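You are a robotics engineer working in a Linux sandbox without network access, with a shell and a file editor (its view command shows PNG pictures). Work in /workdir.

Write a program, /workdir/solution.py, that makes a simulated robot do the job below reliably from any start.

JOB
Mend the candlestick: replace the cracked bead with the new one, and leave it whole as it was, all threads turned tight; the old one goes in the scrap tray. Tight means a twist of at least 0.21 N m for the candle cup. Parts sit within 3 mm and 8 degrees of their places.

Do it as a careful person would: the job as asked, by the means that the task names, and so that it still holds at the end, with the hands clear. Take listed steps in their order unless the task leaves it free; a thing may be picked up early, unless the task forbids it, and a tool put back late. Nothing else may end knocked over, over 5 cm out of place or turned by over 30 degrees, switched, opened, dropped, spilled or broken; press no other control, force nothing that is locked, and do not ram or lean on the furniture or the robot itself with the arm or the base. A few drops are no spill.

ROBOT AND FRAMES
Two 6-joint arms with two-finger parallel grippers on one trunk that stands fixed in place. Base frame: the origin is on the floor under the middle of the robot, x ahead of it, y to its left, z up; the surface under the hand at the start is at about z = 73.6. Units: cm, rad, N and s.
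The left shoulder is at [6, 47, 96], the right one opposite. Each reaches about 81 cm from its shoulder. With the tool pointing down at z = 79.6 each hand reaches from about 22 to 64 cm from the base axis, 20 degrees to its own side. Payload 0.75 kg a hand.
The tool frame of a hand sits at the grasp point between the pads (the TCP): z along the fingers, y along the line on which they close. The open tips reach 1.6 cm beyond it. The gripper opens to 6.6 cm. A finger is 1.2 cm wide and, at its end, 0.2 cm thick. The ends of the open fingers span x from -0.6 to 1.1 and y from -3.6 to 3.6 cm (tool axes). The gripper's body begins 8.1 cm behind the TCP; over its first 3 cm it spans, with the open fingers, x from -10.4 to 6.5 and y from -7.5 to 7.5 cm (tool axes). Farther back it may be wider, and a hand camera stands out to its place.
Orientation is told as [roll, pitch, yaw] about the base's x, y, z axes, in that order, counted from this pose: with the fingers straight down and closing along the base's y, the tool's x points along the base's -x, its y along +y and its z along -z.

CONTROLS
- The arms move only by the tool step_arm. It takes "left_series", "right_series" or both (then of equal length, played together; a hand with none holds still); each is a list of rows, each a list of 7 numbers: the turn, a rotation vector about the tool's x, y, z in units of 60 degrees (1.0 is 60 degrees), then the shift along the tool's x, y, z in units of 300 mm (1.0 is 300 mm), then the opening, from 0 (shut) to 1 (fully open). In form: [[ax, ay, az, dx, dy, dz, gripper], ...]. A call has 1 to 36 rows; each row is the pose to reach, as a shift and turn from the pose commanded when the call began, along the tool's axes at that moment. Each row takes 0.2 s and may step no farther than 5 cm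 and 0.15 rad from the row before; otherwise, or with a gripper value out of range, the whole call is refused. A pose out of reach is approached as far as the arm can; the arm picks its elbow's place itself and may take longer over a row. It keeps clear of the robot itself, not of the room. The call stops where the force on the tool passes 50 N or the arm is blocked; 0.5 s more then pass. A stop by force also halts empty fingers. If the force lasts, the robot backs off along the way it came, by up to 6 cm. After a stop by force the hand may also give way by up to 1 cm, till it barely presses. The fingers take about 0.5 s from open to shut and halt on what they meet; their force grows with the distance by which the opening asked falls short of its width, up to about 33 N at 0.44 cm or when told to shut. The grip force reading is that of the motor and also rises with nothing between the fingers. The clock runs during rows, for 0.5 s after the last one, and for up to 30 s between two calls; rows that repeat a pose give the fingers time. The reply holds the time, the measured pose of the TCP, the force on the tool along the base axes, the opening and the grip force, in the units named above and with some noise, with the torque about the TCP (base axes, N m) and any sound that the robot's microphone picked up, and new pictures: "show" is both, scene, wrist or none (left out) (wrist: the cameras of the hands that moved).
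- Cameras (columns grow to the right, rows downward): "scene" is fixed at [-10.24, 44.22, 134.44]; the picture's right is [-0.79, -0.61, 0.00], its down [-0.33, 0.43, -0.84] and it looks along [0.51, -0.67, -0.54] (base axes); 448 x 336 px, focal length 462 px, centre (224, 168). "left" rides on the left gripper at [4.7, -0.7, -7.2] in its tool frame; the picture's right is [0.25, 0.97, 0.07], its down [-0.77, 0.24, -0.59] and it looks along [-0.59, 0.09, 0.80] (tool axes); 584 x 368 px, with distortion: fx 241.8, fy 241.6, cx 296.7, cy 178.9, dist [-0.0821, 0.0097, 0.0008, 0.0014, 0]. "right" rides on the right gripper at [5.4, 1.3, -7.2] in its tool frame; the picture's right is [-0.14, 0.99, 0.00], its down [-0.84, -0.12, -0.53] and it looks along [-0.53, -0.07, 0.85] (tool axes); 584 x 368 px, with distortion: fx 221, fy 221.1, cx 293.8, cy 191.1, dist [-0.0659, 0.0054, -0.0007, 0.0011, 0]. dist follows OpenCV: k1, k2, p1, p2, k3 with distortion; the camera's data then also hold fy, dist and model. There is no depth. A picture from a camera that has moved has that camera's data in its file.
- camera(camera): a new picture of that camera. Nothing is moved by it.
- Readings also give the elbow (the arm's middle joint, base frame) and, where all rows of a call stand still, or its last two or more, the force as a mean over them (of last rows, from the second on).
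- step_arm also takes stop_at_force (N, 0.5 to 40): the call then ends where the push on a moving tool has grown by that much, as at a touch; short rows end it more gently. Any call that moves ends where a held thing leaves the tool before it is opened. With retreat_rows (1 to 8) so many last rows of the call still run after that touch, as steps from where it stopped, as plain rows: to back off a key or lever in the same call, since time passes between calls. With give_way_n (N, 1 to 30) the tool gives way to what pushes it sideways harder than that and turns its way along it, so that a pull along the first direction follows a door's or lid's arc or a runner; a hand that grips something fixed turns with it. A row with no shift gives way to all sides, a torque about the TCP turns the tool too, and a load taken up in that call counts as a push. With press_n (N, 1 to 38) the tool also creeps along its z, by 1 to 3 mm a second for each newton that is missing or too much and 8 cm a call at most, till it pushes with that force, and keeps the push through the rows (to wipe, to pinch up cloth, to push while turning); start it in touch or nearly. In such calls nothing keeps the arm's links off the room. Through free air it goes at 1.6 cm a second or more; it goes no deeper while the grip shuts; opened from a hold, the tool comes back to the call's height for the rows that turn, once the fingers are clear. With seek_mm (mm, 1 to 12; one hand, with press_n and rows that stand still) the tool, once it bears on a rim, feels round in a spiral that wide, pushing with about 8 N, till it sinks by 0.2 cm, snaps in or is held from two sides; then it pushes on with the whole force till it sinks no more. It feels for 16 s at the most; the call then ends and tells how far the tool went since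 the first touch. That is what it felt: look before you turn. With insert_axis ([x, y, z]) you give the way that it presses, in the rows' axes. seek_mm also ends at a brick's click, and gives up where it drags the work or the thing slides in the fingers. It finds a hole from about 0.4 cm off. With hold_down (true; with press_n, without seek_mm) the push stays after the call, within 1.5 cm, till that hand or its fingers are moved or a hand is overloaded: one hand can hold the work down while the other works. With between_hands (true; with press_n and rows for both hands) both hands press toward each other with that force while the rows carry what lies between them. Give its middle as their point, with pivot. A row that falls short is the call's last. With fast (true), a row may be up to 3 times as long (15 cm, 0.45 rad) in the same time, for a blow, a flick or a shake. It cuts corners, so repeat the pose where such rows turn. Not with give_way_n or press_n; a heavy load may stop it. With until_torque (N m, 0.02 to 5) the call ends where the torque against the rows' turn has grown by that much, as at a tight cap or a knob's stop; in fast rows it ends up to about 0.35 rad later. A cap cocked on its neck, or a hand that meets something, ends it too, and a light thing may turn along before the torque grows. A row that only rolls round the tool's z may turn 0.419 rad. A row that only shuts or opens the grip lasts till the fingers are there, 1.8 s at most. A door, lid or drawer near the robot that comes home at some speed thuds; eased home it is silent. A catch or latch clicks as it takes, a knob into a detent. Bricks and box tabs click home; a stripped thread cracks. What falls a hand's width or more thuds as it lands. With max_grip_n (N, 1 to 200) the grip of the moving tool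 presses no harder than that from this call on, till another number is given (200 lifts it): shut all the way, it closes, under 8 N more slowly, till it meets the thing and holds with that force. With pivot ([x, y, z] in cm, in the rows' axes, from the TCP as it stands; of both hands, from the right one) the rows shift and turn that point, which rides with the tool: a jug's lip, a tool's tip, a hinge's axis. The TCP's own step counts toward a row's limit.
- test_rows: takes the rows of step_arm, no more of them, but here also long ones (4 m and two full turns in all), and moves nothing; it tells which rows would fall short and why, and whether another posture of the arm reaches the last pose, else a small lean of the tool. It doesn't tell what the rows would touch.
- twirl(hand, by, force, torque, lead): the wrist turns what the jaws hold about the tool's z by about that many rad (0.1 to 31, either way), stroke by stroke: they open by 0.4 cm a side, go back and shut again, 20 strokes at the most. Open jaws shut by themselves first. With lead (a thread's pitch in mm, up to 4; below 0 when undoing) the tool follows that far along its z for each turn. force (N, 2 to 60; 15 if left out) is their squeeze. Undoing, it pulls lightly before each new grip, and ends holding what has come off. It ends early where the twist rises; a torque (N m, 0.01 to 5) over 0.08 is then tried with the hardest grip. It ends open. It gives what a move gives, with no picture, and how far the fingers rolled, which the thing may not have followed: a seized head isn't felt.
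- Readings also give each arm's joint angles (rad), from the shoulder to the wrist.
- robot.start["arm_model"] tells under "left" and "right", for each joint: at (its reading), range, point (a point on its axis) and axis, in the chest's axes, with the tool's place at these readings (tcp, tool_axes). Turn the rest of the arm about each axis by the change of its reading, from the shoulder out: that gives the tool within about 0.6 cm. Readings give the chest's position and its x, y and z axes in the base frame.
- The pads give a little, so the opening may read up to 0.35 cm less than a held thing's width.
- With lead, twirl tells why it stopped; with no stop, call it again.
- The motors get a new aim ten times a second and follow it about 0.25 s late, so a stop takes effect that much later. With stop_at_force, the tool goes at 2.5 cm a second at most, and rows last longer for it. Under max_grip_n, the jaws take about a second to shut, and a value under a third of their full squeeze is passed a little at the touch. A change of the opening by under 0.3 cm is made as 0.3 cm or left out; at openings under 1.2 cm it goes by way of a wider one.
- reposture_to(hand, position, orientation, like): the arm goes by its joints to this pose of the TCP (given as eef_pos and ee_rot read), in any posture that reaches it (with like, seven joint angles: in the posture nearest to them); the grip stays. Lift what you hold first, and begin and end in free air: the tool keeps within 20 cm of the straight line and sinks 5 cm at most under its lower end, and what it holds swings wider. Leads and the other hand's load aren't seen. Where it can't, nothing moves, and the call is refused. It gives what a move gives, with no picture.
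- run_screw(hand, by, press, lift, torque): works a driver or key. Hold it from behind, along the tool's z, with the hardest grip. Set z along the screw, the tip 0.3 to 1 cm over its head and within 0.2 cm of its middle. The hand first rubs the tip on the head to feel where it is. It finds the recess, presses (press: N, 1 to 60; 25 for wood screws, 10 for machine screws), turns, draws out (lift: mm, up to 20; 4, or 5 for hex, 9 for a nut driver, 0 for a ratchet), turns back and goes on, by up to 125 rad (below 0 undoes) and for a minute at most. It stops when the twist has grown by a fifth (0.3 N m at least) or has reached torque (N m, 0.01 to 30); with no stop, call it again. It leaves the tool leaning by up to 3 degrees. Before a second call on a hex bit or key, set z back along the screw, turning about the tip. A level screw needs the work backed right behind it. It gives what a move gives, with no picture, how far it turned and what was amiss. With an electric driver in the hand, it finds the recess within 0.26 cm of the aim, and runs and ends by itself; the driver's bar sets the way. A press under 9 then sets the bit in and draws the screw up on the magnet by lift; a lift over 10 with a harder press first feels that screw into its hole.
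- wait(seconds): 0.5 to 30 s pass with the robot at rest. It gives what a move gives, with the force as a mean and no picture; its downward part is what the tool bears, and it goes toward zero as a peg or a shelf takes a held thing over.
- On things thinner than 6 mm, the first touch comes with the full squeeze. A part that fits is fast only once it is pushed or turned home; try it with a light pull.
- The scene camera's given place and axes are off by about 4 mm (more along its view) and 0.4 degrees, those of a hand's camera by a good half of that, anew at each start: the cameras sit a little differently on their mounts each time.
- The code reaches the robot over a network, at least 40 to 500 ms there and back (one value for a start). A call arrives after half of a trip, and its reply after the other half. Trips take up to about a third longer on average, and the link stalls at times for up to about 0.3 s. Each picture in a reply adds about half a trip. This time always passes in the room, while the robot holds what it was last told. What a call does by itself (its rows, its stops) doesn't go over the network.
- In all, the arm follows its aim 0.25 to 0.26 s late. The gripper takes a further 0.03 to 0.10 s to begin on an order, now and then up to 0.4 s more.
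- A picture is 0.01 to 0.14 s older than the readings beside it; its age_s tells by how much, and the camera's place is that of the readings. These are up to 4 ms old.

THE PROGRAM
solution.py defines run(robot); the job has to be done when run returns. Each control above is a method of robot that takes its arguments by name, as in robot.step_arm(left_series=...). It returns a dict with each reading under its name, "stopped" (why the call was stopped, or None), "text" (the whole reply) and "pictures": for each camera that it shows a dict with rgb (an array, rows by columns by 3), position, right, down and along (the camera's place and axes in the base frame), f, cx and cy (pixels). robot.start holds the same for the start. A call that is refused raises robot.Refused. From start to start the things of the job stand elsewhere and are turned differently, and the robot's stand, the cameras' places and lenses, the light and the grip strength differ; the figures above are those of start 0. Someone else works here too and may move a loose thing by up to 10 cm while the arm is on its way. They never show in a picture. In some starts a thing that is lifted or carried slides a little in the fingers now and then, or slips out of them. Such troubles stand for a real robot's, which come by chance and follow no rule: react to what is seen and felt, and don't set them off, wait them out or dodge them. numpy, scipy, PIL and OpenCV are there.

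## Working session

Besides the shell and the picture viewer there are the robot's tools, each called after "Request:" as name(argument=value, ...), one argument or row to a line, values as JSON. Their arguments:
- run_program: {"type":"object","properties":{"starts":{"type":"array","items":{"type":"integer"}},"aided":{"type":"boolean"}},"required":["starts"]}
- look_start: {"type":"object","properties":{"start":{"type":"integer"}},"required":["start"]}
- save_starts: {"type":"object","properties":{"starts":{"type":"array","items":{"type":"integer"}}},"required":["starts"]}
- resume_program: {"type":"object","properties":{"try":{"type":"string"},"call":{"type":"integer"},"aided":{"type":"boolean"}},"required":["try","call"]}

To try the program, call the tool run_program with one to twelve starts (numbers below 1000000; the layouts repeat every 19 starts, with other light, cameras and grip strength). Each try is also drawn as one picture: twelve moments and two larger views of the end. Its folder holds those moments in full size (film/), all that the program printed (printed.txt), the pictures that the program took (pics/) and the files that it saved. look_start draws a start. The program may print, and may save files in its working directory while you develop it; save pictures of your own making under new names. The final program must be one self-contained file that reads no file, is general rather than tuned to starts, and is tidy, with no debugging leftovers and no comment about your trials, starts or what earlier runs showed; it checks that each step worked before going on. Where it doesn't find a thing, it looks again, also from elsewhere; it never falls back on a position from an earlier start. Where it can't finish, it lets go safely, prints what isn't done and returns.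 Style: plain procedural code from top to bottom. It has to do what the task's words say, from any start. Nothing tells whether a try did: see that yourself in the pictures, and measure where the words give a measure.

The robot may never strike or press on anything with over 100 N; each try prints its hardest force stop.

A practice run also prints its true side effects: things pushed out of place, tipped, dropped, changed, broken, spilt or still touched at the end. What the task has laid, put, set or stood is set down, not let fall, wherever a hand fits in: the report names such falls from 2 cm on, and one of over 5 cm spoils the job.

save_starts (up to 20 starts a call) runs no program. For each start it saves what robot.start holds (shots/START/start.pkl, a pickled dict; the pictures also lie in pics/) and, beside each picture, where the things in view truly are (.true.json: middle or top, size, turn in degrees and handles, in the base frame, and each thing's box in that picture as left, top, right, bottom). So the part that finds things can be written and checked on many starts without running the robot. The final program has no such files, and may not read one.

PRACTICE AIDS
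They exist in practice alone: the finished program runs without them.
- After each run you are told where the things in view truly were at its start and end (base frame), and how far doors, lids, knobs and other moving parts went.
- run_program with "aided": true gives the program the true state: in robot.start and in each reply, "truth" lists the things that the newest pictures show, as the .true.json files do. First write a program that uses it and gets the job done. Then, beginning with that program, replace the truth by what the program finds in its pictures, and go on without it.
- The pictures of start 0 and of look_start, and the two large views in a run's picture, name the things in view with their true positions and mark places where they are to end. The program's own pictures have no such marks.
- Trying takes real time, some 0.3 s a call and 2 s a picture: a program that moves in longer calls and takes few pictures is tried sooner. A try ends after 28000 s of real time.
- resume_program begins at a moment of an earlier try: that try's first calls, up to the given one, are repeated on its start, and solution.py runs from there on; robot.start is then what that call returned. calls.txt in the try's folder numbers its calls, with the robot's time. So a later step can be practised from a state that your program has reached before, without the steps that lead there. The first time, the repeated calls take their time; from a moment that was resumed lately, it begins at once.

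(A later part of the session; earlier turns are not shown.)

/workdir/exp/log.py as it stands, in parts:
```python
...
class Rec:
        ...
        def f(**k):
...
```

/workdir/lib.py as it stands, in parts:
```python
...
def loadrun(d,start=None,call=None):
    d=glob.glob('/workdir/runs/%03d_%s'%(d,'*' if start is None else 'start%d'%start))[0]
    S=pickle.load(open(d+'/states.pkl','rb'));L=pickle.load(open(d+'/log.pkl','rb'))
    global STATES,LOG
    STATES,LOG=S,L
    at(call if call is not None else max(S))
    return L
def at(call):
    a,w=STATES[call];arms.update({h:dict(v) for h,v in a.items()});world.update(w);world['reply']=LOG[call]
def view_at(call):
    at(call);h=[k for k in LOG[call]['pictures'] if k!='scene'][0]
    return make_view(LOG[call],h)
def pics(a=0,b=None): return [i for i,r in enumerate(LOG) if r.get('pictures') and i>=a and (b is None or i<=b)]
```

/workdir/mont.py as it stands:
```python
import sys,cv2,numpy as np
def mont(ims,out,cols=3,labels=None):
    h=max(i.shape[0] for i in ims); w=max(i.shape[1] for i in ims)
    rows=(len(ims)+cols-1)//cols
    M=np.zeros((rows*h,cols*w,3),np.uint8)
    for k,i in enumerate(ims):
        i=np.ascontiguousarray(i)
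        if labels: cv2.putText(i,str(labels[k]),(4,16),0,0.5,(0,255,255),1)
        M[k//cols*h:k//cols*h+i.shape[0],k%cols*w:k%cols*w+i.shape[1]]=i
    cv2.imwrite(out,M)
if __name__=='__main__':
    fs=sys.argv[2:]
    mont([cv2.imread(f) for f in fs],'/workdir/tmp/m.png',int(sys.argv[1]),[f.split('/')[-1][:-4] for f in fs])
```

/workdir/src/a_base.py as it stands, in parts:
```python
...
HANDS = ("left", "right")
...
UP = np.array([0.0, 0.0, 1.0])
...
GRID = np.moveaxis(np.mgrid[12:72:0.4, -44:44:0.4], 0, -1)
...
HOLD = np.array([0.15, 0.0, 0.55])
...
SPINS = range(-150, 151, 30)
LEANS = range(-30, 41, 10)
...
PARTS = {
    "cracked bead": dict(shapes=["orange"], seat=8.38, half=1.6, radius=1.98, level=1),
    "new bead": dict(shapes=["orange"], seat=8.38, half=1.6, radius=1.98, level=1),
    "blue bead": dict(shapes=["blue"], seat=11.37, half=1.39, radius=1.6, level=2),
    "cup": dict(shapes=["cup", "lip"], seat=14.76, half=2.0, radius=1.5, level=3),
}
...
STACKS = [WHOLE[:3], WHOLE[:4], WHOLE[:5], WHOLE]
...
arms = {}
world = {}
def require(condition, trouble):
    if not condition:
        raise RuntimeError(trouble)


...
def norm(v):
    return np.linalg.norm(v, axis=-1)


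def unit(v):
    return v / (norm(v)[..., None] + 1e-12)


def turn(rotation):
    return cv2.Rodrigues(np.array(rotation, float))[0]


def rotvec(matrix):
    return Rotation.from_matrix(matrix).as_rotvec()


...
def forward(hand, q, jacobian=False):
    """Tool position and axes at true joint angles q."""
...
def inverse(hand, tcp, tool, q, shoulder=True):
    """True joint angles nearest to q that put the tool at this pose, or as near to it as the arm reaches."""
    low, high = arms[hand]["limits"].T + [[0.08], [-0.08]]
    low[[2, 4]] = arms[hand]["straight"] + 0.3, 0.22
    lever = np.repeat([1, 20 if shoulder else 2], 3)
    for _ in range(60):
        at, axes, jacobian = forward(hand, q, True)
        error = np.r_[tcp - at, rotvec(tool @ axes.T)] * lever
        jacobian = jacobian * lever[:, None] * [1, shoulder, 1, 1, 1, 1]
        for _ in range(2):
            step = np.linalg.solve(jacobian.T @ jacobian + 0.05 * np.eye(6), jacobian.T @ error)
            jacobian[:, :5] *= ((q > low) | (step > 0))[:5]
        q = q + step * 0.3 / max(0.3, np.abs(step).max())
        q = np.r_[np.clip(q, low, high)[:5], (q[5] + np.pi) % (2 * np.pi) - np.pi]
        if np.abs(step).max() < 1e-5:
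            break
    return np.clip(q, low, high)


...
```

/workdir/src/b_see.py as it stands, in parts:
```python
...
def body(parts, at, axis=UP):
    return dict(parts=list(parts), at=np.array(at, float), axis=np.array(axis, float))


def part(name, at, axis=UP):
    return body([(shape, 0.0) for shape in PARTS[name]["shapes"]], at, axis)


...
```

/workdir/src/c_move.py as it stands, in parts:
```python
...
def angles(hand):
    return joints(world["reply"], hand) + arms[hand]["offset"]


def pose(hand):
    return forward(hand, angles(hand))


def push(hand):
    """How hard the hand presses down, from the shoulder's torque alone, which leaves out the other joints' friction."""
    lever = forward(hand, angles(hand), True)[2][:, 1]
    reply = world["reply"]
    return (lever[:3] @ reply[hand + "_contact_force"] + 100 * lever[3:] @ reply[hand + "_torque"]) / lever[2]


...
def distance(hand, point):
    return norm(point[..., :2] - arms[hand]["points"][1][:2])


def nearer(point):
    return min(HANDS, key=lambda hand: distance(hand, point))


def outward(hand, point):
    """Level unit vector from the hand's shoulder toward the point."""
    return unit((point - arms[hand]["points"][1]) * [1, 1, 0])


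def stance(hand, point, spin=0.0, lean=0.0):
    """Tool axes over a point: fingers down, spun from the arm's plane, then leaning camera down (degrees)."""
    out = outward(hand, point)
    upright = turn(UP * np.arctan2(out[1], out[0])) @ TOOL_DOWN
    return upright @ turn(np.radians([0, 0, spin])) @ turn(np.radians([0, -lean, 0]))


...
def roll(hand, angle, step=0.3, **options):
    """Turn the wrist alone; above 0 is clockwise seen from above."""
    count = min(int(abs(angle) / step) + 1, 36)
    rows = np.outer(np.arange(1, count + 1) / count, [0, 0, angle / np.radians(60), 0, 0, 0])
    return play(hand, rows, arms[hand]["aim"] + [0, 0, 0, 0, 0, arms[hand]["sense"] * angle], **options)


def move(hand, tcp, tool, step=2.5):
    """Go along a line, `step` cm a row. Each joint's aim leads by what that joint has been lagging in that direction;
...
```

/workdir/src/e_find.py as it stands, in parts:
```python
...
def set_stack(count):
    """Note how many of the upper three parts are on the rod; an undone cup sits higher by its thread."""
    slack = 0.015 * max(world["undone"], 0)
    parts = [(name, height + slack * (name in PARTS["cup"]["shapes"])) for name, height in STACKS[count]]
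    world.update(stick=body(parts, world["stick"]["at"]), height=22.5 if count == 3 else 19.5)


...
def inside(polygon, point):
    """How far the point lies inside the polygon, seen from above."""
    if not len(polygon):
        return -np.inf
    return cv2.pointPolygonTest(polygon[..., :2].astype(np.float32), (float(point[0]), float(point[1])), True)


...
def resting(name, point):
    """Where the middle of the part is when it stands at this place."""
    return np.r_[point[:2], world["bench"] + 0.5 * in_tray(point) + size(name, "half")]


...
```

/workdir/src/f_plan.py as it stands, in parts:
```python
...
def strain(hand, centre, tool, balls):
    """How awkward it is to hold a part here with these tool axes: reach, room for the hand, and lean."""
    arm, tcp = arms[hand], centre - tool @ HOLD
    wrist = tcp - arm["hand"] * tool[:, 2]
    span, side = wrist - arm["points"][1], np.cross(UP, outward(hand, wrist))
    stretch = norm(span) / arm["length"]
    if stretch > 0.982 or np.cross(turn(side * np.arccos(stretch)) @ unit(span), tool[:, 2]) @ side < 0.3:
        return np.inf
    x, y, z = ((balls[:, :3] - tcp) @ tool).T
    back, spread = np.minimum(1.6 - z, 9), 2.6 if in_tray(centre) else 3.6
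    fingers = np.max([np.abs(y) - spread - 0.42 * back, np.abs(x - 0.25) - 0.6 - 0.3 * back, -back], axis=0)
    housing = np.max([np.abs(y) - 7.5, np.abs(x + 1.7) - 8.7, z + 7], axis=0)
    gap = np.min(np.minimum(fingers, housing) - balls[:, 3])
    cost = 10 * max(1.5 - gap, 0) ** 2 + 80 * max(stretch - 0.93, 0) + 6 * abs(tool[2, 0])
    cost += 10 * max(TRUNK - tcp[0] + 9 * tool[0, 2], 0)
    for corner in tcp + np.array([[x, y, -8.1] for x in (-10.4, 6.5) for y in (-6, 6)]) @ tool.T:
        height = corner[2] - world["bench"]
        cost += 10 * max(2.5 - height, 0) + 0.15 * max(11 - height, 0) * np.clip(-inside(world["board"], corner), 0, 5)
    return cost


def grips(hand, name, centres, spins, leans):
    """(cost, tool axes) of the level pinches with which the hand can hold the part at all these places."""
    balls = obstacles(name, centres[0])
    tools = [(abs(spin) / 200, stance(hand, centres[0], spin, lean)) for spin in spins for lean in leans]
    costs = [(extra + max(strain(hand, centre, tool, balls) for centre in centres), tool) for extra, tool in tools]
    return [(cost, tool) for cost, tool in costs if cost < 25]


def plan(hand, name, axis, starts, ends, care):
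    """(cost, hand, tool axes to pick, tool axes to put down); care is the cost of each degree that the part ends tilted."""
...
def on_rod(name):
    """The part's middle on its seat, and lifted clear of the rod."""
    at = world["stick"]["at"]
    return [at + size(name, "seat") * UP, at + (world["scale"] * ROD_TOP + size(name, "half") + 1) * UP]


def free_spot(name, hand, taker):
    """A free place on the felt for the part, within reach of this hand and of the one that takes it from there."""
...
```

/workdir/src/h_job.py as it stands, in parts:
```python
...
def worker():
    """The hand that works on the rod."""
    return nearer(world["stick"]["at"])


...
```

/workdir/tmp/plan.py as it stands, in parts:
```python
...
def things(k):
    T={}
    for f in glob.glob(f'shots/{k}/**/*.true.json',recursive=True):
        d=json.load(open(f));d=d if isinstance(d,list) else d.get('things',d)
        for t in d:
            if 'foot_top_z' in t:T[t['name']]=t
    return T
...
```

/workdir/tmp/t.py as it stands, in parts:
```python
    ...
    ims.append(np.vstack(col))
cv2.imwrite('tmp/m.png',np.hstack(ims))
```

```bash
cd /workdir && cat > tmp/a.py <<'E'
from lib import *
L=loadrun(14,4)
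for i in list(range(334,352))+list(range(366,375))+list(range(424,440)):
    at(i);r=L[i];tcp,tool=pose('right')
    T=[t for t in r.get('truth',[]) if t['name']=='new bead']
    print(i,r['stack'][2:-1][-3:],tcp,'w',r['right_width'],'push %.1f'%push('right'),T and (T[0]['centre'],T[0]['tilt']))
ims=[]
for c in (343,346,373,434,437):
    c=min(pics(),key=lambda i:abs(i-c));v=view_at(c);im=v['rgb'][40:300,130:450,::-1].astype(np.uint8).copy();cv2.putText(im,str(c),(3,15),0,.5,(0,255,0));ims.append(im)
cv2.imwrite('tmp/m.png',np.hstack(ims))
E
python3 tmp/a.py
```

```text
334 ['cross_to', 'move', 'send'] [ 37.82 -42.28 103.44] w 6.58 push -1.4 ([36.5, 10.2, 75.4], 0)
335 ['cross_to', 'move', 'send'] [36.38  9.58 93.38] w 6.58 push -1.9 ([36.5, 10.2, 75.4], 0)
336 ['cross_to', 'move', 'send'] [36.58 10.05 84.68] w 6.58 push -1.6 ([36.5, 10.2, 75.4], 0)
337 ['pick_up', 'look', 'hold_still'] [36.58 10.05 84.68] w 6.58 push -1.5 ([36.5, 10.2, 75.4], 0)
338 ['pick_up', 'move', 'send'] [37.02 10.2  81.  ] w 6.58 push 2.0 ([36.5, 10.2, 75.4], 0)
339 ['pick_up', 'look', 'hold_still'] [37.02 10.2  81.  ] w 6.58 push 2.9 ([36.5, 10.2, 75.4], 0)
340 ['pick_up', 'move', 'send'] [37.13 10.68 78.55] w 6.58 push 2.2 ([36.5, 10.2, 75.4], 0)
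341 ['pick_up', 'look', 'hold_still'] [37.13 10.68 78.55] w 6.58 push 2.0 ([36.5, 10.2, 75.4], 0)
342 ['pick_up', 'move', 'send'] [37.04 10.61 77.81] w 6.58 push 2.0 ([36.5, 10.2, 75.4], 0)
343 ['pick_up', 'look', 'hold_still'] [37.04 10.61 77.81] w 6.58 push 1.4 ([36.5, 10.2, 75.4], 0)
344 ['settle', 'move', 'send'] [36.95 10.44 77.75] w 6.58 push 0.3 ([36.5, 10.2, 75.4], 0)
345 ['settle', 'move', 'send'] [36.96 10.5  77.95] w 6.58 push -1.0 ([36.5, 10.2, 75.4], 0)
346 ['settle', 'move', 'send'] [36.97 10.54 77.97] w 6.58 push 0.6 ([36.5, 10.2, 75.4], 0)
347 ['settle', 'move', 'send'] [37.   10.63 78.  ] w 6.58 push 1.6 ([36.5, 10.2, 75.4], 0)
348 ['pinch', 'set_grip', 'hold_still'] [37.09 10.68 78.03] w 3.07 push 3.0 ([36.3, 10.5, 75.4], 0)
349 ['move', 'send'] [37.14 10.7  78.06] w 3.05 push 5.2 ([36.4, 10.5, 75.4], 1)
350 ['set_grip', 'hold_still'] [37.17 10.58 77.83] w 4.44 push 1.2 ([36.3, 10.5, 75.4], 0)
351 ['rise', 'move', 'send'] [37.18 10.57 81.08] w 4.44 push -1.3 ([36.3, 10.5, 75.4], 0)
366 ['look_at', 'look', 'hold_still'] [ 37.62 -42.29 103.23] w 6.6 push -2.5 ([36.3, 10.5, 75.4], 0)
367 ['cross_to', 'move', 'send'] [ 37.62 -42.29 103.23] w 6.6 push -1.9 ([36.3, 10.5, 75.4], 0)
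368 ['cross_to', 'move', 'send'] [ 37.62 -42.29 103.23] w 6.6 push -2.8 ([36.3, 10.5, 75.4], 0)
369 ['cross_to', 'move', 'send'] [36.24  9.6  93.94] w 6.6 push -2.0 ([36.3, 10.5, 75.4], 0)
370 ['cross_to', 'move', 'send'] [36.44 10.69 85.64] w 6.6 push -1.8 ([36.3, 10.5, 75.4], 0)
371 ['pick_up', 'look', 'hold_still'] [36.44 10.69 85.64] w 6.6 push -1.4 ([36.3, 10.5, 75.4], 0)
372 ['pick_up', 'move', 'send'] [36.67 10.25 80.52] w 6.6 push 1.5 ([41.8, 7.3, 75.4], 0)
373 ['pick_up', 'look', 'hold_still'] [36.67 10.25 80.52] w 6.6 push 2.1 ([41.8, 7.3, 75.4], 0)
374 ['cross_to', 'move', 'send'] [36.41  9.63 92.91] w 6.6 push -2.6 ([41.8, 7.3, 75.4], 0)
424 ['cross_to', 'move', 'send'] [36.66 10.14 85.21] w 6.6 push 1.4 ([36.6, 10.0, 75.4], 0)
425 ['pick_up', 'look', 'hold_still'] [36.66 10.14 85.21] w 6.6 push 1.8 ([36.6, 10.0, 75.4], 0)
426 ['pick_up', 'move', 'send'] [36.82  9.99 80.74] w 6.6 push 1.7 ([36.6, 10.0, 75.4], 0)
427 ['pick_up', 'look', 'hold_still'] [36.82  9.99 80.74] w 6.6 push 2.1 ([36.6, 10.0, 75.4], 0)
428 ['pick_up', 'move', 'send'] [36.94 10.09 77.28] w 6.6 push 0.8 ([36.6, 10.0, 75.4], 0)
429 ['pick_up', 'look', 'hold_still'] [36.94 10.09 77.28] w 6.6 push 1.2 ([36.6, 10.0, 75.4], 0)
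430 ['pick_up', 'move', 'send'] [37.   10.19 77.02] w 6.6 push 1.6 ([36.6, 10.0, 75.4], 0)
431 ['pick_up', 'look', 'hold_still'] [37.   10.19 77.02] w 6.6 push 1.9 ([36.6, 10.0, 75.4], 0)
432 ['settle', 'move', 'send'] [37.15 10.41 77.82] w 6.6 push -2.5 ([36.6, 10.0, 75.4], 0)
433 ['settle', 'move', 'send'] [37.12 10.39 77.59] w 6.6 push 1.3 ([36.6, 10.0, 75.4], 0)
434 ['settle', 'move', 'send'] [37.15 10.17 77.23] w 6.6 push -0.1 ([36.6, 10.0, 75.4], 0)
435 ['settle', 'move', 'send'] [37.22 10.27 77.65] w 6.6 push -2.7 ([36.6, 10.0, 75.4], 0)
436 ['pinch', 'set_grip', 'hold_still'] [37.22 10.27 77.65] w 3.53 push 1.3 ([36.6, 10.2, 75.4], 1)
437 ['take_hold', 'look', 'hold_still'] [37.22 10.27 77.65] w 3.53 push 1.2 ([36.6, 10.2, 75.4], 1)
438 ['rise', 'move', 'send'] [37.16 10.   79.68] w 3.5 push -3.0 ([36.5, 9.9, 77.4], 2)
439 ['rise', 'move', 'send'] [37.28 10.48 81.19] w 3.5 push 0.3 ([36.6, 10.4, 78.9], 1)
```

View /workdir/tmp/m.png

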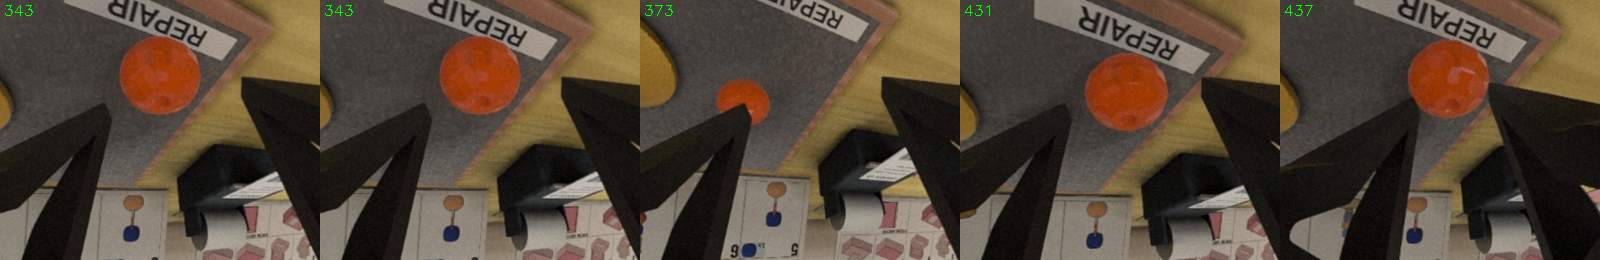

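```bash
cd /workdir && cat > tmp/a.py <<'E'
from lib import *
L=loadrun(14,4)
np.set_printoptions(precision=3)
at(332);c=np.array([36.74,10.12,75.55]);h='right'
cost,_,tool,put=plan(h,'new bead',UP,[c],on_rod('new bead'),5);print(cost)
print(arms[h]['limits'].T,arms[h]['straight'],arms[h]['offset'],arms[h]['shift'])
for i in range(338,349):
    at(i);t=c-tool@HOLD
    q=inverse(h,t,tool,angles(h));print(i,angles(h),q,forward(h,q)[0]-t,arms[h]['aim']+arms[h]['offset']-angles(h),arms[h]['lead'][:,1])
E
python3 tmp/a.py
```

```text
11.653232219252471
[[-3.054 -1.815  0.035 -3.054 -1.833 -3.054]
 [ 3.054  1.222  3.107  3.054  2.199  3.054]] 0.1959916907022925 [-0.011 -0.001  0.001  0.02   0.002 -0.08 ] [ 0.066 -0.043  0.003]
338 [ 1.136  1.109  0.605 -0.219  1.138  0.643] [ 1.137  1.142  0.652 -0.22   1.038  0.667] [0.199 0.429 1.694] [-0.001 -0.012  0.048 -0.    -0.031  0.008] [-0.031 -0.005]
339 [ 1.136  1.109  0.605 -0.219  1.138  0.643] [ 1.137  1.142  0.652 -0.22   1.038  0.667] [0.199 0.429 1.694] [-0.001 -0.012  0.048 -0.    -0.031  0.008] [-0.031 -0.005]
340 [ 1.136  1.14   0.631 -0.223  1.054  0.664] [ 1.137  1.142  0.652 -0.22   1.038  0.667] [0.199 0.429 1.694] [-0.001 -0.003  0.03   0.004 -0.019  0.005] [-0.031 -0.004]
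341 [ 1.136  1.14   0.631 -0.223  1.054  0.664] [ 1.137  1.142  0.652 -0.22   1.038  0.667] [0.199 0.429 1.694] [-0.001 -0.003  0.03   0.004 -0.019  0.005] [-0.031 -0.004]
342 [ 1.136  1.142  0.652 -0.223  1.03   0.669] [ 1.137  1.142  0.652 -0.22   1.038  0.667] [0.199 0.429 1.694] [-0.002 -0.005  0.013  0.006 -0.004 -0.   ] [-0.031 -0.004]
343 [ 1.136  1.142  0.652 -0.223  1.03   0.669] [ 1.137  1.142  0.652 -0.22   1.038  0.667] [0.199 0.429 1.694] [-0.002 -0.005  0.013  0.006 -0.004 -0.   ] [-0.031 -0.004]
344 [ 1.136  1.142  0.652 -0.221  1.04   0.667] [ 1.137  1.142  0.652 -0.22   1.038  0.667] [0.199 0.429 1.694] [-0.001 -0.005  0.013  0.004 -0.002  0.002] [-0.031 -0.004]
345 [ 1.136  1.142  0.645 -0.219  1.046  0.665] [ 1.137  1.142  0.652 -0.22   1.038  0.667] [0.199 0.429 1.694] [-0.002 -0.005  0.02   0.002 -0.021  0.004] [-0.031 -0.004]
346 [ 1.136  1.142  0.645 -0.219  1.044  0.665] [ 1.137  1.142  0.652 -0.22   1.038  0.667] [0.199 0.429 1.694] [-0.002 -0.005  0.025  0.002 -0.022  0.004] [-0.031 -0.004]
347 [ 1.136  1.142  0.645 -0.219  1.039  0.665] [ 1.137  1.142  0.652 -0.22   1.038  0.667] [0.199 0.429 1.694] [-0.002 -0.005  0.028  0.002 -0.02   0.004] [-0.031 -0.004]
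348 [ 1.136  1.142  0.645 -0.223  1.035  0.665] [ 1.137  1.142  0.652 -0.22   1.038  0.667] [0.199 0.429 1.694] [-0.002 -0.005  0.028  0.006 -0.016  0.004] [-0.031 -0.004]
```

```bash
cd /workdir && python3 - <<'E'
from tmp.ed import *
sub('a_base.py','arms[hand]["limits"].T + [[0.08], [-0.08]]','arms[hand]["limits"].T + arms[hand]["offset"] + [[0.03], [-0.03]]')
sub('f_plan.py','''    if stretch > 0.982 or np.cross(turn(side * np.arccos(stretch)) @ unit(span), tool[:, 2]) @ side < 0.3:
        return np.inf
''','''    upper_arm, forearm = (turn(way * side * np.arccos(min(stretch, 1))) @ unit(span) for way in (-1, 1))
    if stretch > 0.982 or upper_arm[2] < 0.21 or np.cross(forearm, tool[:, 2]) @ side < 0.3:
        return np.inf
''')
fn('c_move.py','settle','''
def settle(hand, tcp, tool):
    """Correct until the tool rests close to the pose."""
    for _ in range(4):
        at, axes = pose(hand)
        if norm((tcp - at)[:2]) < 0.12 and abs(tcp[2] - at[2]) < 0.25 and norm(rotvec(tool @ axes.T)) < 0.025:
            break
        move(hand, tcp, tool, 0.5)
    require(norm(tcp - pose(hand)[0]) < 0.9, "the hand doesn't get to its place")
''')
E
cat tmp/plan.py; grep -h -A14 'find_tray' runs/014_start9/notes.txt | tail -16 | cut -c1-200;  grep -h -A14 'find_tray' runs/014_start1/notes.txt | tail -16| cut -c1-200
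```

```text
import sys;sys.path.insert(0,'/workdir')
from lib import *
import json
def things(k):
    T={}
    for f in glob.glob(f'shots/{k}/**/*.true.json',recursive=True):
        d=json.load(open(f));d=d if isinstance(d,list) else d.get('things',d)
        for t in d:
            if 'foot_top_z' in t:T[t['name']]=t
    return T
if __name__=='__main__':
  ims=[];Z=3.4
  P=lambda x,y:(int((50-y)*Z),int((75-x)*Z))
  for k in range(19):
    im=np.full((int(70*Z),int(100*Z),3),255,np.uint8);T=things(k)
    for n,t in sorted(T.items(),key=lambda t:t[1]['foot_top_z'][1]):
        c=np.array(t['centre'][:2]);a=np.radians(t['yaw']);u=np.array([np.cos(a),np.sin(a)]);v=np.array([-u[1],u[0]]);h=t['foot_top_z'][1]-74.4
        pts=np.array([P(*(c+i*u*t['size'][0]/2+j*v*t['size'][1]/2)) for i,j in[(1,1),(1,-1),(-1,-1),(-1,1)]])
        if n=='repair board':cv2.fillPoly(im,[pts],(200,200,200))
        elif n=='scrap tray':cv2.fillPoly(im,[pts],(0,0,200))
        elif n=='candlestick foot':cv2.circle(im,P(*c),int(5*Z),(0,200,200),-1)
        elif n=='new bead':cv2.circle(im,P(*c),int(2*Z),(0,120,255),-1)
        elif not any(w in n for w in('bead','cup','spacer')):
            cv2.polylines(im,[pts],True,(0,100,0) if h>3 else (150,220,150));
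            if h>3:cv2.putText(im,'%.0f'%h,P(*c),0,.4,(0,0,0))
    for s in(1,-1):cv2.circle(im,P(6,47*s),int(58*Z),(255,100,100))
    cv2.rectangle(im,(0,0),(im.shape[1],im.shape[0]),0);cv2.putText(im,str(k),(3,15),0,.5,(0,0,0));ims.append(im)
  mont(ims,'tmp/m.png',5)
--
216 find_tray () -> [52.3  -6.9  78.45]
219 find_stick () -> 1
219 plan (left,cracked bead,[0. 0. 1.],([47.37  8.72 83.56],[47.37  8.72 91.16]),([52.3  -6.9  77.75]),0.50) -> (inf,left,None,None)
219 plan (right,cracked bead,[0. 0. 1.],([47.37  8.72 83.56],[47.37  8.72 91.16]),([52.3  -6.9  77.75]),0.50) -> (32.73,right,R(az53,lean40),R(az101,lean20))
221 find_stick () -> 1
246 lift_off (left,cracked bead) -> None
254 lower (left,[44.   22.8  77.25],R(az-32,lean-0)) -> -0.44
257 set_down (left,[44.   22.8  77.25],R(az-32,lean-0)) -> None
267 find_part (cracked bead) -> <[43.76 22.75 77.09]  m0.84>
267 take_off (cracked bead) -> None
277 find_part (cracked bead) -> <[43.78 22.79 77.18]  m0.90>
287 find_part (cracked bead) -> <[43.74 22.8  77.2 ]  m0.87>
287 plan (right,cracked bead,[0. 0. 1.],([43.74 22.8  77.2 ]),([52.3  -6.9  77.75]),0.05) -> (inf,right,None,None)
287 plan (left,cracked bead,[0. 0. 1.],([43.74 22.8  77.2 ]),([41.6  -5.2  77.25]),0.50) -> (6.57,left,R(az87,lean20),R(az-56,lean20))
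287 plan (right,cracked bead,[0. 0. 1.],([43.74 22.8  77.2 ]),([41.6  -5.2  77.25]),0.50) -> (inf,right,None,None)
246 set_down (left,[40.4  24.   76.64],R(az26,lean30)) -> None
254 find_tray () -> [54.6  -1.   77.75]
257 find_stick () -> 0
264 find_part (cracked bead) -> <[40.69 23.82 76.59]  m0.82>
272 find_part (cracked bead) -> <[40.71 23.76 76.56]  m0.85>
272 plan (right,cracked bead,[0. 0. 1.],([40.71 23.76 76.56]),([54.6  -1.   77.14]),0.05) -> (inf,right,None,None)
272 plan (left,cracked bead,[0. 0. 1.],([40.71 23.76 76.56]),([42.8  -5.6  76.64]),0.50) -> (8.64,left,R(az-4,lean20),R(az-55,lean20))
272 plan (right,cracked bead,[0. 0. 1.],([40.71 23.76 76.56]),([45.6  -8.8  76.64]),0.50) -> (inf,right,None,None)
285 pick_up (left,cracked bead,R(az-4,lean20)) -> None
292 lower (left,[42.8  -5.6  76.64],R(az-55,lean20)) -> -0.17
297 set_down (left,[42.8  -5.6  76.64],R(az-55,lean20)) -> None
308 find_part (cracked bead) -> <[42.95 -5.66 76.67]  m0.81>
308 plan (right,cracked bead,[ 0. -0.  1.],([42.95 -5.66 76.67]),([54.6  -1.   77.14]),0.05) -> (15.21,right,R(az78,lean-0),R(az43,lean30))
324 pick_up (right,cracked bead,R(az78,lean-0)) -> None
332 lower (right,[54.6  -1.   77.14],R(az43,lean30)) -> -0.09
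335 set_down (right,[54.6  -1.   77.14],R(az43,lean30)) -> None
```

```bash
cd /workdir && cat > tmp/pl.py <<'E'
from lib import *
from tmp.plan import things
L=loadrun(14,2,30)
def box(t,s=0):
    c=np.array(t['centre'][:2]);a=np.radians(t['yaw']);u=np.array([np.cos(a),np.sin(a)]);v=np.array([-u[1],u[0]])
    return np.array([c+i*u*(t['size'][0]/2-s)+j*v*(t['size'][1]/2-s) for i,j in[(1,1),(1,-1),(-1,-1),(-1,1)]])
R=lambda v: '-' if v is None else f"({np.degrees(np.arctan2(-v[1,0],-v[0,0])):.0f},{-np.degrees(np.arcsin(v[2,0])):.0f})"
for k in range(19):
    T=things(k);f=T['candlestick foot'];b=f['foot_top_z'][0]+float(sys.argv[1])
    world.update(bench=b,stick=body(STACKS[1],[*f['centre'][:2],b]),scale=f['size'][0]/9.9)
    c=np.c_[box(T['scrap tray']),np.full(4,b+2.7)];world['rim']=np.linspace(c,np.roll(c,1,0),8,endpoint=False).reshape(-1,3)
    world['board']=box(T['repair board'],2).astype(np.float32);world['room']=np.array([g for g in GRID.reshape(-1,2) if inside(world['board'],g)>2])
    world['loose']={'new bead':part('new bead',resting('new bead',T['new bead']['centre']))}
    w=worker()
    for n in('cup','blue bead'): world['loose'][n]=part(n,free_spot(n,w,w))
    n='cracked bead';cen=resting(n,c.mean(0))
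    s=f"{k:2d} b{b:.1f} {w[0]} tray {cen[:2].round()} "
    for h in HANDS:
        g=min(grips(h,n,[cen],SPINS,LEANS) or [(99,None)],key=lambda o:o[0]);s+=f"{h[0]} d{distance(h,cen):.0f} {g[0]:.0f}{R(g[1])} "
    p=min(plan(h,n,UP,on_rod(n),[cen],.5) for h in HANDS);s+=f"| direct {p[0]:.0f} {p[1][0]}{R(p[2])}{R(p[3])} |"
    for n in('new bead','blue bead','cup'):
        set_stack(PARTS[n]['level']-1);a=world['loose'][n]['at'];p=plan(w,n,UP,[a],on_rod(n),5);s+=f" {n[:3]} d{distance(w,a):.0f} {p[0]:.0f}{R(p[2])}";world['loose'].pop(n)
    print(s)
E
python3 tmp/pl.py 0
```

```text
 0 b74.4 r tray [ 33. -21.] l d73 99- r d38 1(14,-0) | direct 1 r(54,-0)(14,-0) | new d63 5(34,20) blu d55 1(67,-0) cup d42 1(119,-0)
 1 b75.0 l tray [55. -1.] l d68 19(-45,30) r d67 11(43,30) | direct 20 r(60,40)(43,30) | new d37 1(-41,-0) blu d55 1(-26,-0) cup d39 1(-86,-0)
 2 b74.5 r tray [ 37. -26.] l d79 99- r d37 0(34,-0) | direct 0 r(53,-0)(34,-0) | new d58 3(1,10) blu d48 1(38,-0) cup d38 1(115,-0)
 3 b74.3 r tray [52. -7.] l d71 23(-50,40) r d61 12(101,10) | direct 13 r(46,10)(101,10) | new d59 2(91,10) blu d51 1(62,-0) cup d42 0(31,-0)
 4 b73.9 r tray [ 48. -18.] l d78 99- r d51 0(94,-0) | direct 3 r(52,10)(-56,10) | new d66 inf- blu d40 3(-172,10) cup d45 3(138,10)
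 5 b74.4 r tray [ 37. -29.] l d82 99- r d36 3(60,-0) | direct 3 r(49,-0)(60,-0) | new d58 2(62,10) blu d49 0(94,-0) cup d39 0(86,-0)
 6 b74.4 l tray [59. 17.] l d61 7(-90,20) r d83 99- | direct 9 l(-43,20)(-90,20) | new d49 3(175,10) blu d46 5(-133,10) cup d52 3(94,10)
 7 b75.6 r tray [ 37. -26.] l d80 99- r d37 2(-116,-0) | direct 2 r(49,-0)(-116,-0) | new d57 1(3,-0) blu d32 1(-11,-0) cup d49 0(64,-0)
 8 b74.3 r tray [58.  5.] l d67 99- r d73 99- | direct inf l-- | new d63 8(31,20) blu d57 5(155,10) cup d56 4(-51,10)
 9 b75.6 l tray [52. -7.] l d71 99- r d61 8(161,-10) | direct 29 r(53,40)(-19,20) | new d46 3(48,10) blu d45 3(88,10) cup d48 3(-173,10)
10 b74.9 r tray [25. 11.] l d41 1(-92,-0) r d61 6(102,10) | direct 7 r(48,10)(102,10) | new d59 3(122,10) blu d49 1(63,-0) cup d42 0(32,-0)
11 b74.5 r tray [ 40. -24.] l d78 99- r d41 1(-85,-0) | direct 1 r(46,-0)(-85,-0) | new d57 1(-4,-0) blu d52 1(61,-0) cup d47 0(61,-0)
12 b74.4 r tray [ 38. -22.] l d76 99- r d40 2(-21,-0) | direct 2 r(51,-0)(-21,-0) | new d58 2(89,10) blu d52 1(35,-0) cup d37 1(-36,-0)
13 b73.8 r tray [ 44. -29.] l d85 99- r d42 2(26,-0) | direct 2 r(49,-0)(26,-0) | new d57 1(-151,-0) blu d40 0(-18,-0) cup d41 0(87,-0)
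14 b74.7 r tray [ 35. -19.] l d72 99- r d40 1(-76,-0) | direct 1 r(52,-0)(-76,-0) | new d58 2(94,10) blu d29 1(40,-0) cup d37 1(60,-0)
15 b73.8 r tray [ 46. -17.] l d75 99- r d50 1(-23,-0) | direct 1 r(52,-0)(-23,-0) | new d64 inf- blu d38 0(4,-0) cup d42 0(16,-0)
16 b74.3 l tray [ 36. -14.] l d68 99- r d45 0(77,-0) | direct 2 r(59,10)(107,10) | new d47 4(99,-0) blu d50 2(-42,-0) cup d41 1(32,-0)
17 b75.3 r tray [ 52. -22.] l d83 99- r d52 4(88,-0) | direct 5 r(46,-0)(88,-0) | new d64 6(25,30) blu d49 2(59,-0) cup d42 2(-14,-0)
18 b73.9 r tray [ 41. -30.] l d84 99- r d39 0(87,-0) | direct 0 r(50,-0)(87,-0) | new d57 2(-4,-0) blu d48 1(64,-0) cup d36 0(-14,-0)
```

```bash
cd /workdir && cat > tmp/c.py <<'E'
exec(open('tmp/pl.py').read().split('for k in range')[0])
print(arms['left']['points'][1],arms['left']['length'],arms['left']['hand'])
for z in (75.5,76.3,77,78,80):
  o=[]
  for lean in (0,10,20,30,40,50):
    dm=0
    for d in np.arange(50,75,.5):
        c=np.r_[arms['left']['points'][1][:2]+d*np.array([.77,-.638]),z]
        if strain('left',c,stance('left',c,0,lean),np.array([[0,0,0,0.]]))<1e9: dm=d
    o.append(dm)
  print(z,o)
for k in (8,1,3):
    T=things(k);f=T['candlestick foot'];b=f['foot_top_z'][0]
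    world.update(bench=b,stick=body(STACKS[1],[*f['centre'][:2],b]),scale=f['size'][0]/9.9)
    c=np.c_[box(T['scrap tray']),np.full(4,b+2.7)];world['rim']=np.linspace(c,np.roll(c,1,0),8,endpoint=False).reshape(-1,3)
    world['board']=box(T['repair board'],2).astype(np.float32);world['loose']={}
    n='cracked bead';cen=resting(n,c.mean(0));h=nearer(cen);print(k,T['scrap tray'],distance(h,cen))
    for up in (0,1):
      for s in (0,1,1.5,2):
        g=min(grips(h,n,[cen-s*outward(h,cen)+up*UP],SPINS,LEANS) or [(99,None)],key=lambda o:o[0]);print(up,s,'%.0f'%g[0],R(g[1]),end=' | ')
      print()
E
python3 tmp/c.py; python3 tmp/plan.py
```

```text
[ 6.   47.   95.99] 60.58694048513406 19.971775083852712
75.5 [np.float64(59.0), np.float64(62.5), np.float64(65.5), np.float64(68.5), np.float64(70.5), 0]
76.3 [np.float64(59.0), np.float64(62.5), np.float64(66.0), np.float64(68.5), np.float64(71.0), 0]
77 [np.float64(59.0), np.float64(62.5), np.float64(66.0), np.float64(69.0), np.float64(71.0), 0]
78 [np.float64(59.0), np.float64(62.5), np.float64(66.0), np.float64(69.0), np.float64(71.5), 0]
80 [np.float64(59.0), np.float64(62.5), np.float64(66.0), np.float64(69.5), np.float64(72.0), np.float64(74.0)]
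8 {'name': 'scrap tray', 'centre': [57.6, 4.6, 75.6], 'size': [9.6, 8.2, 2.6], 'yaw': -61.0, 'tilt': 0, 'foot_top_z': [74.3, 76.9], 'box': [209, 163, 254, 199]} 66.7856271962763
0 0 99 - | 0 1 23 (-69,30) | 0 1.5 99 - | 0 2 99 - | 
1 0 16 (-39,30) | 1 1 14 (-69,30) | 1 1.5 17 (-69,30) | 1 2 19 (-69,20) | 
1 {'name': 'scrap tray', 'centre': [54.7, -0.9, 76.2], 'size': [9.3, 8.3, 2.4], 'yaw': 131.0, 'tilt': 0, 'foot_top_z': [75.0, 77.4], 'box': [67, 81, 143, 149]} 67.0589293084821
0 0 11 (43,30) | 0 1 11 (43,20) | 0 1.5 14 (43,20) | 0 2 23 (43,20) | 
1 0 6 (43,30) | 1 1 6 (43,30) | 1 1.5 6 (43,20) | 1 2 10 (43,20) | 
3 {'name': 'scrap tray', 'centre': [51.6, -7.0, 75.6], 'size': [9.3, 8.0, 2.7], 'yaw': 49.0, 'tilt': 0, 'foot_top_z': [74.3, 76.9], 'box': [231, 164, 268, 207]} 60.657728279255565
0 0 12 (101,10) | 0 1 16 (41,10) | 0 1.5 18 (71,10) | 0 2 19 (41,10) | 
1 0 7 (101,10) | 1 1 7 (41,10) | 1 1.5 10 (11,10) | 1 2 10 (41,10) | 
```

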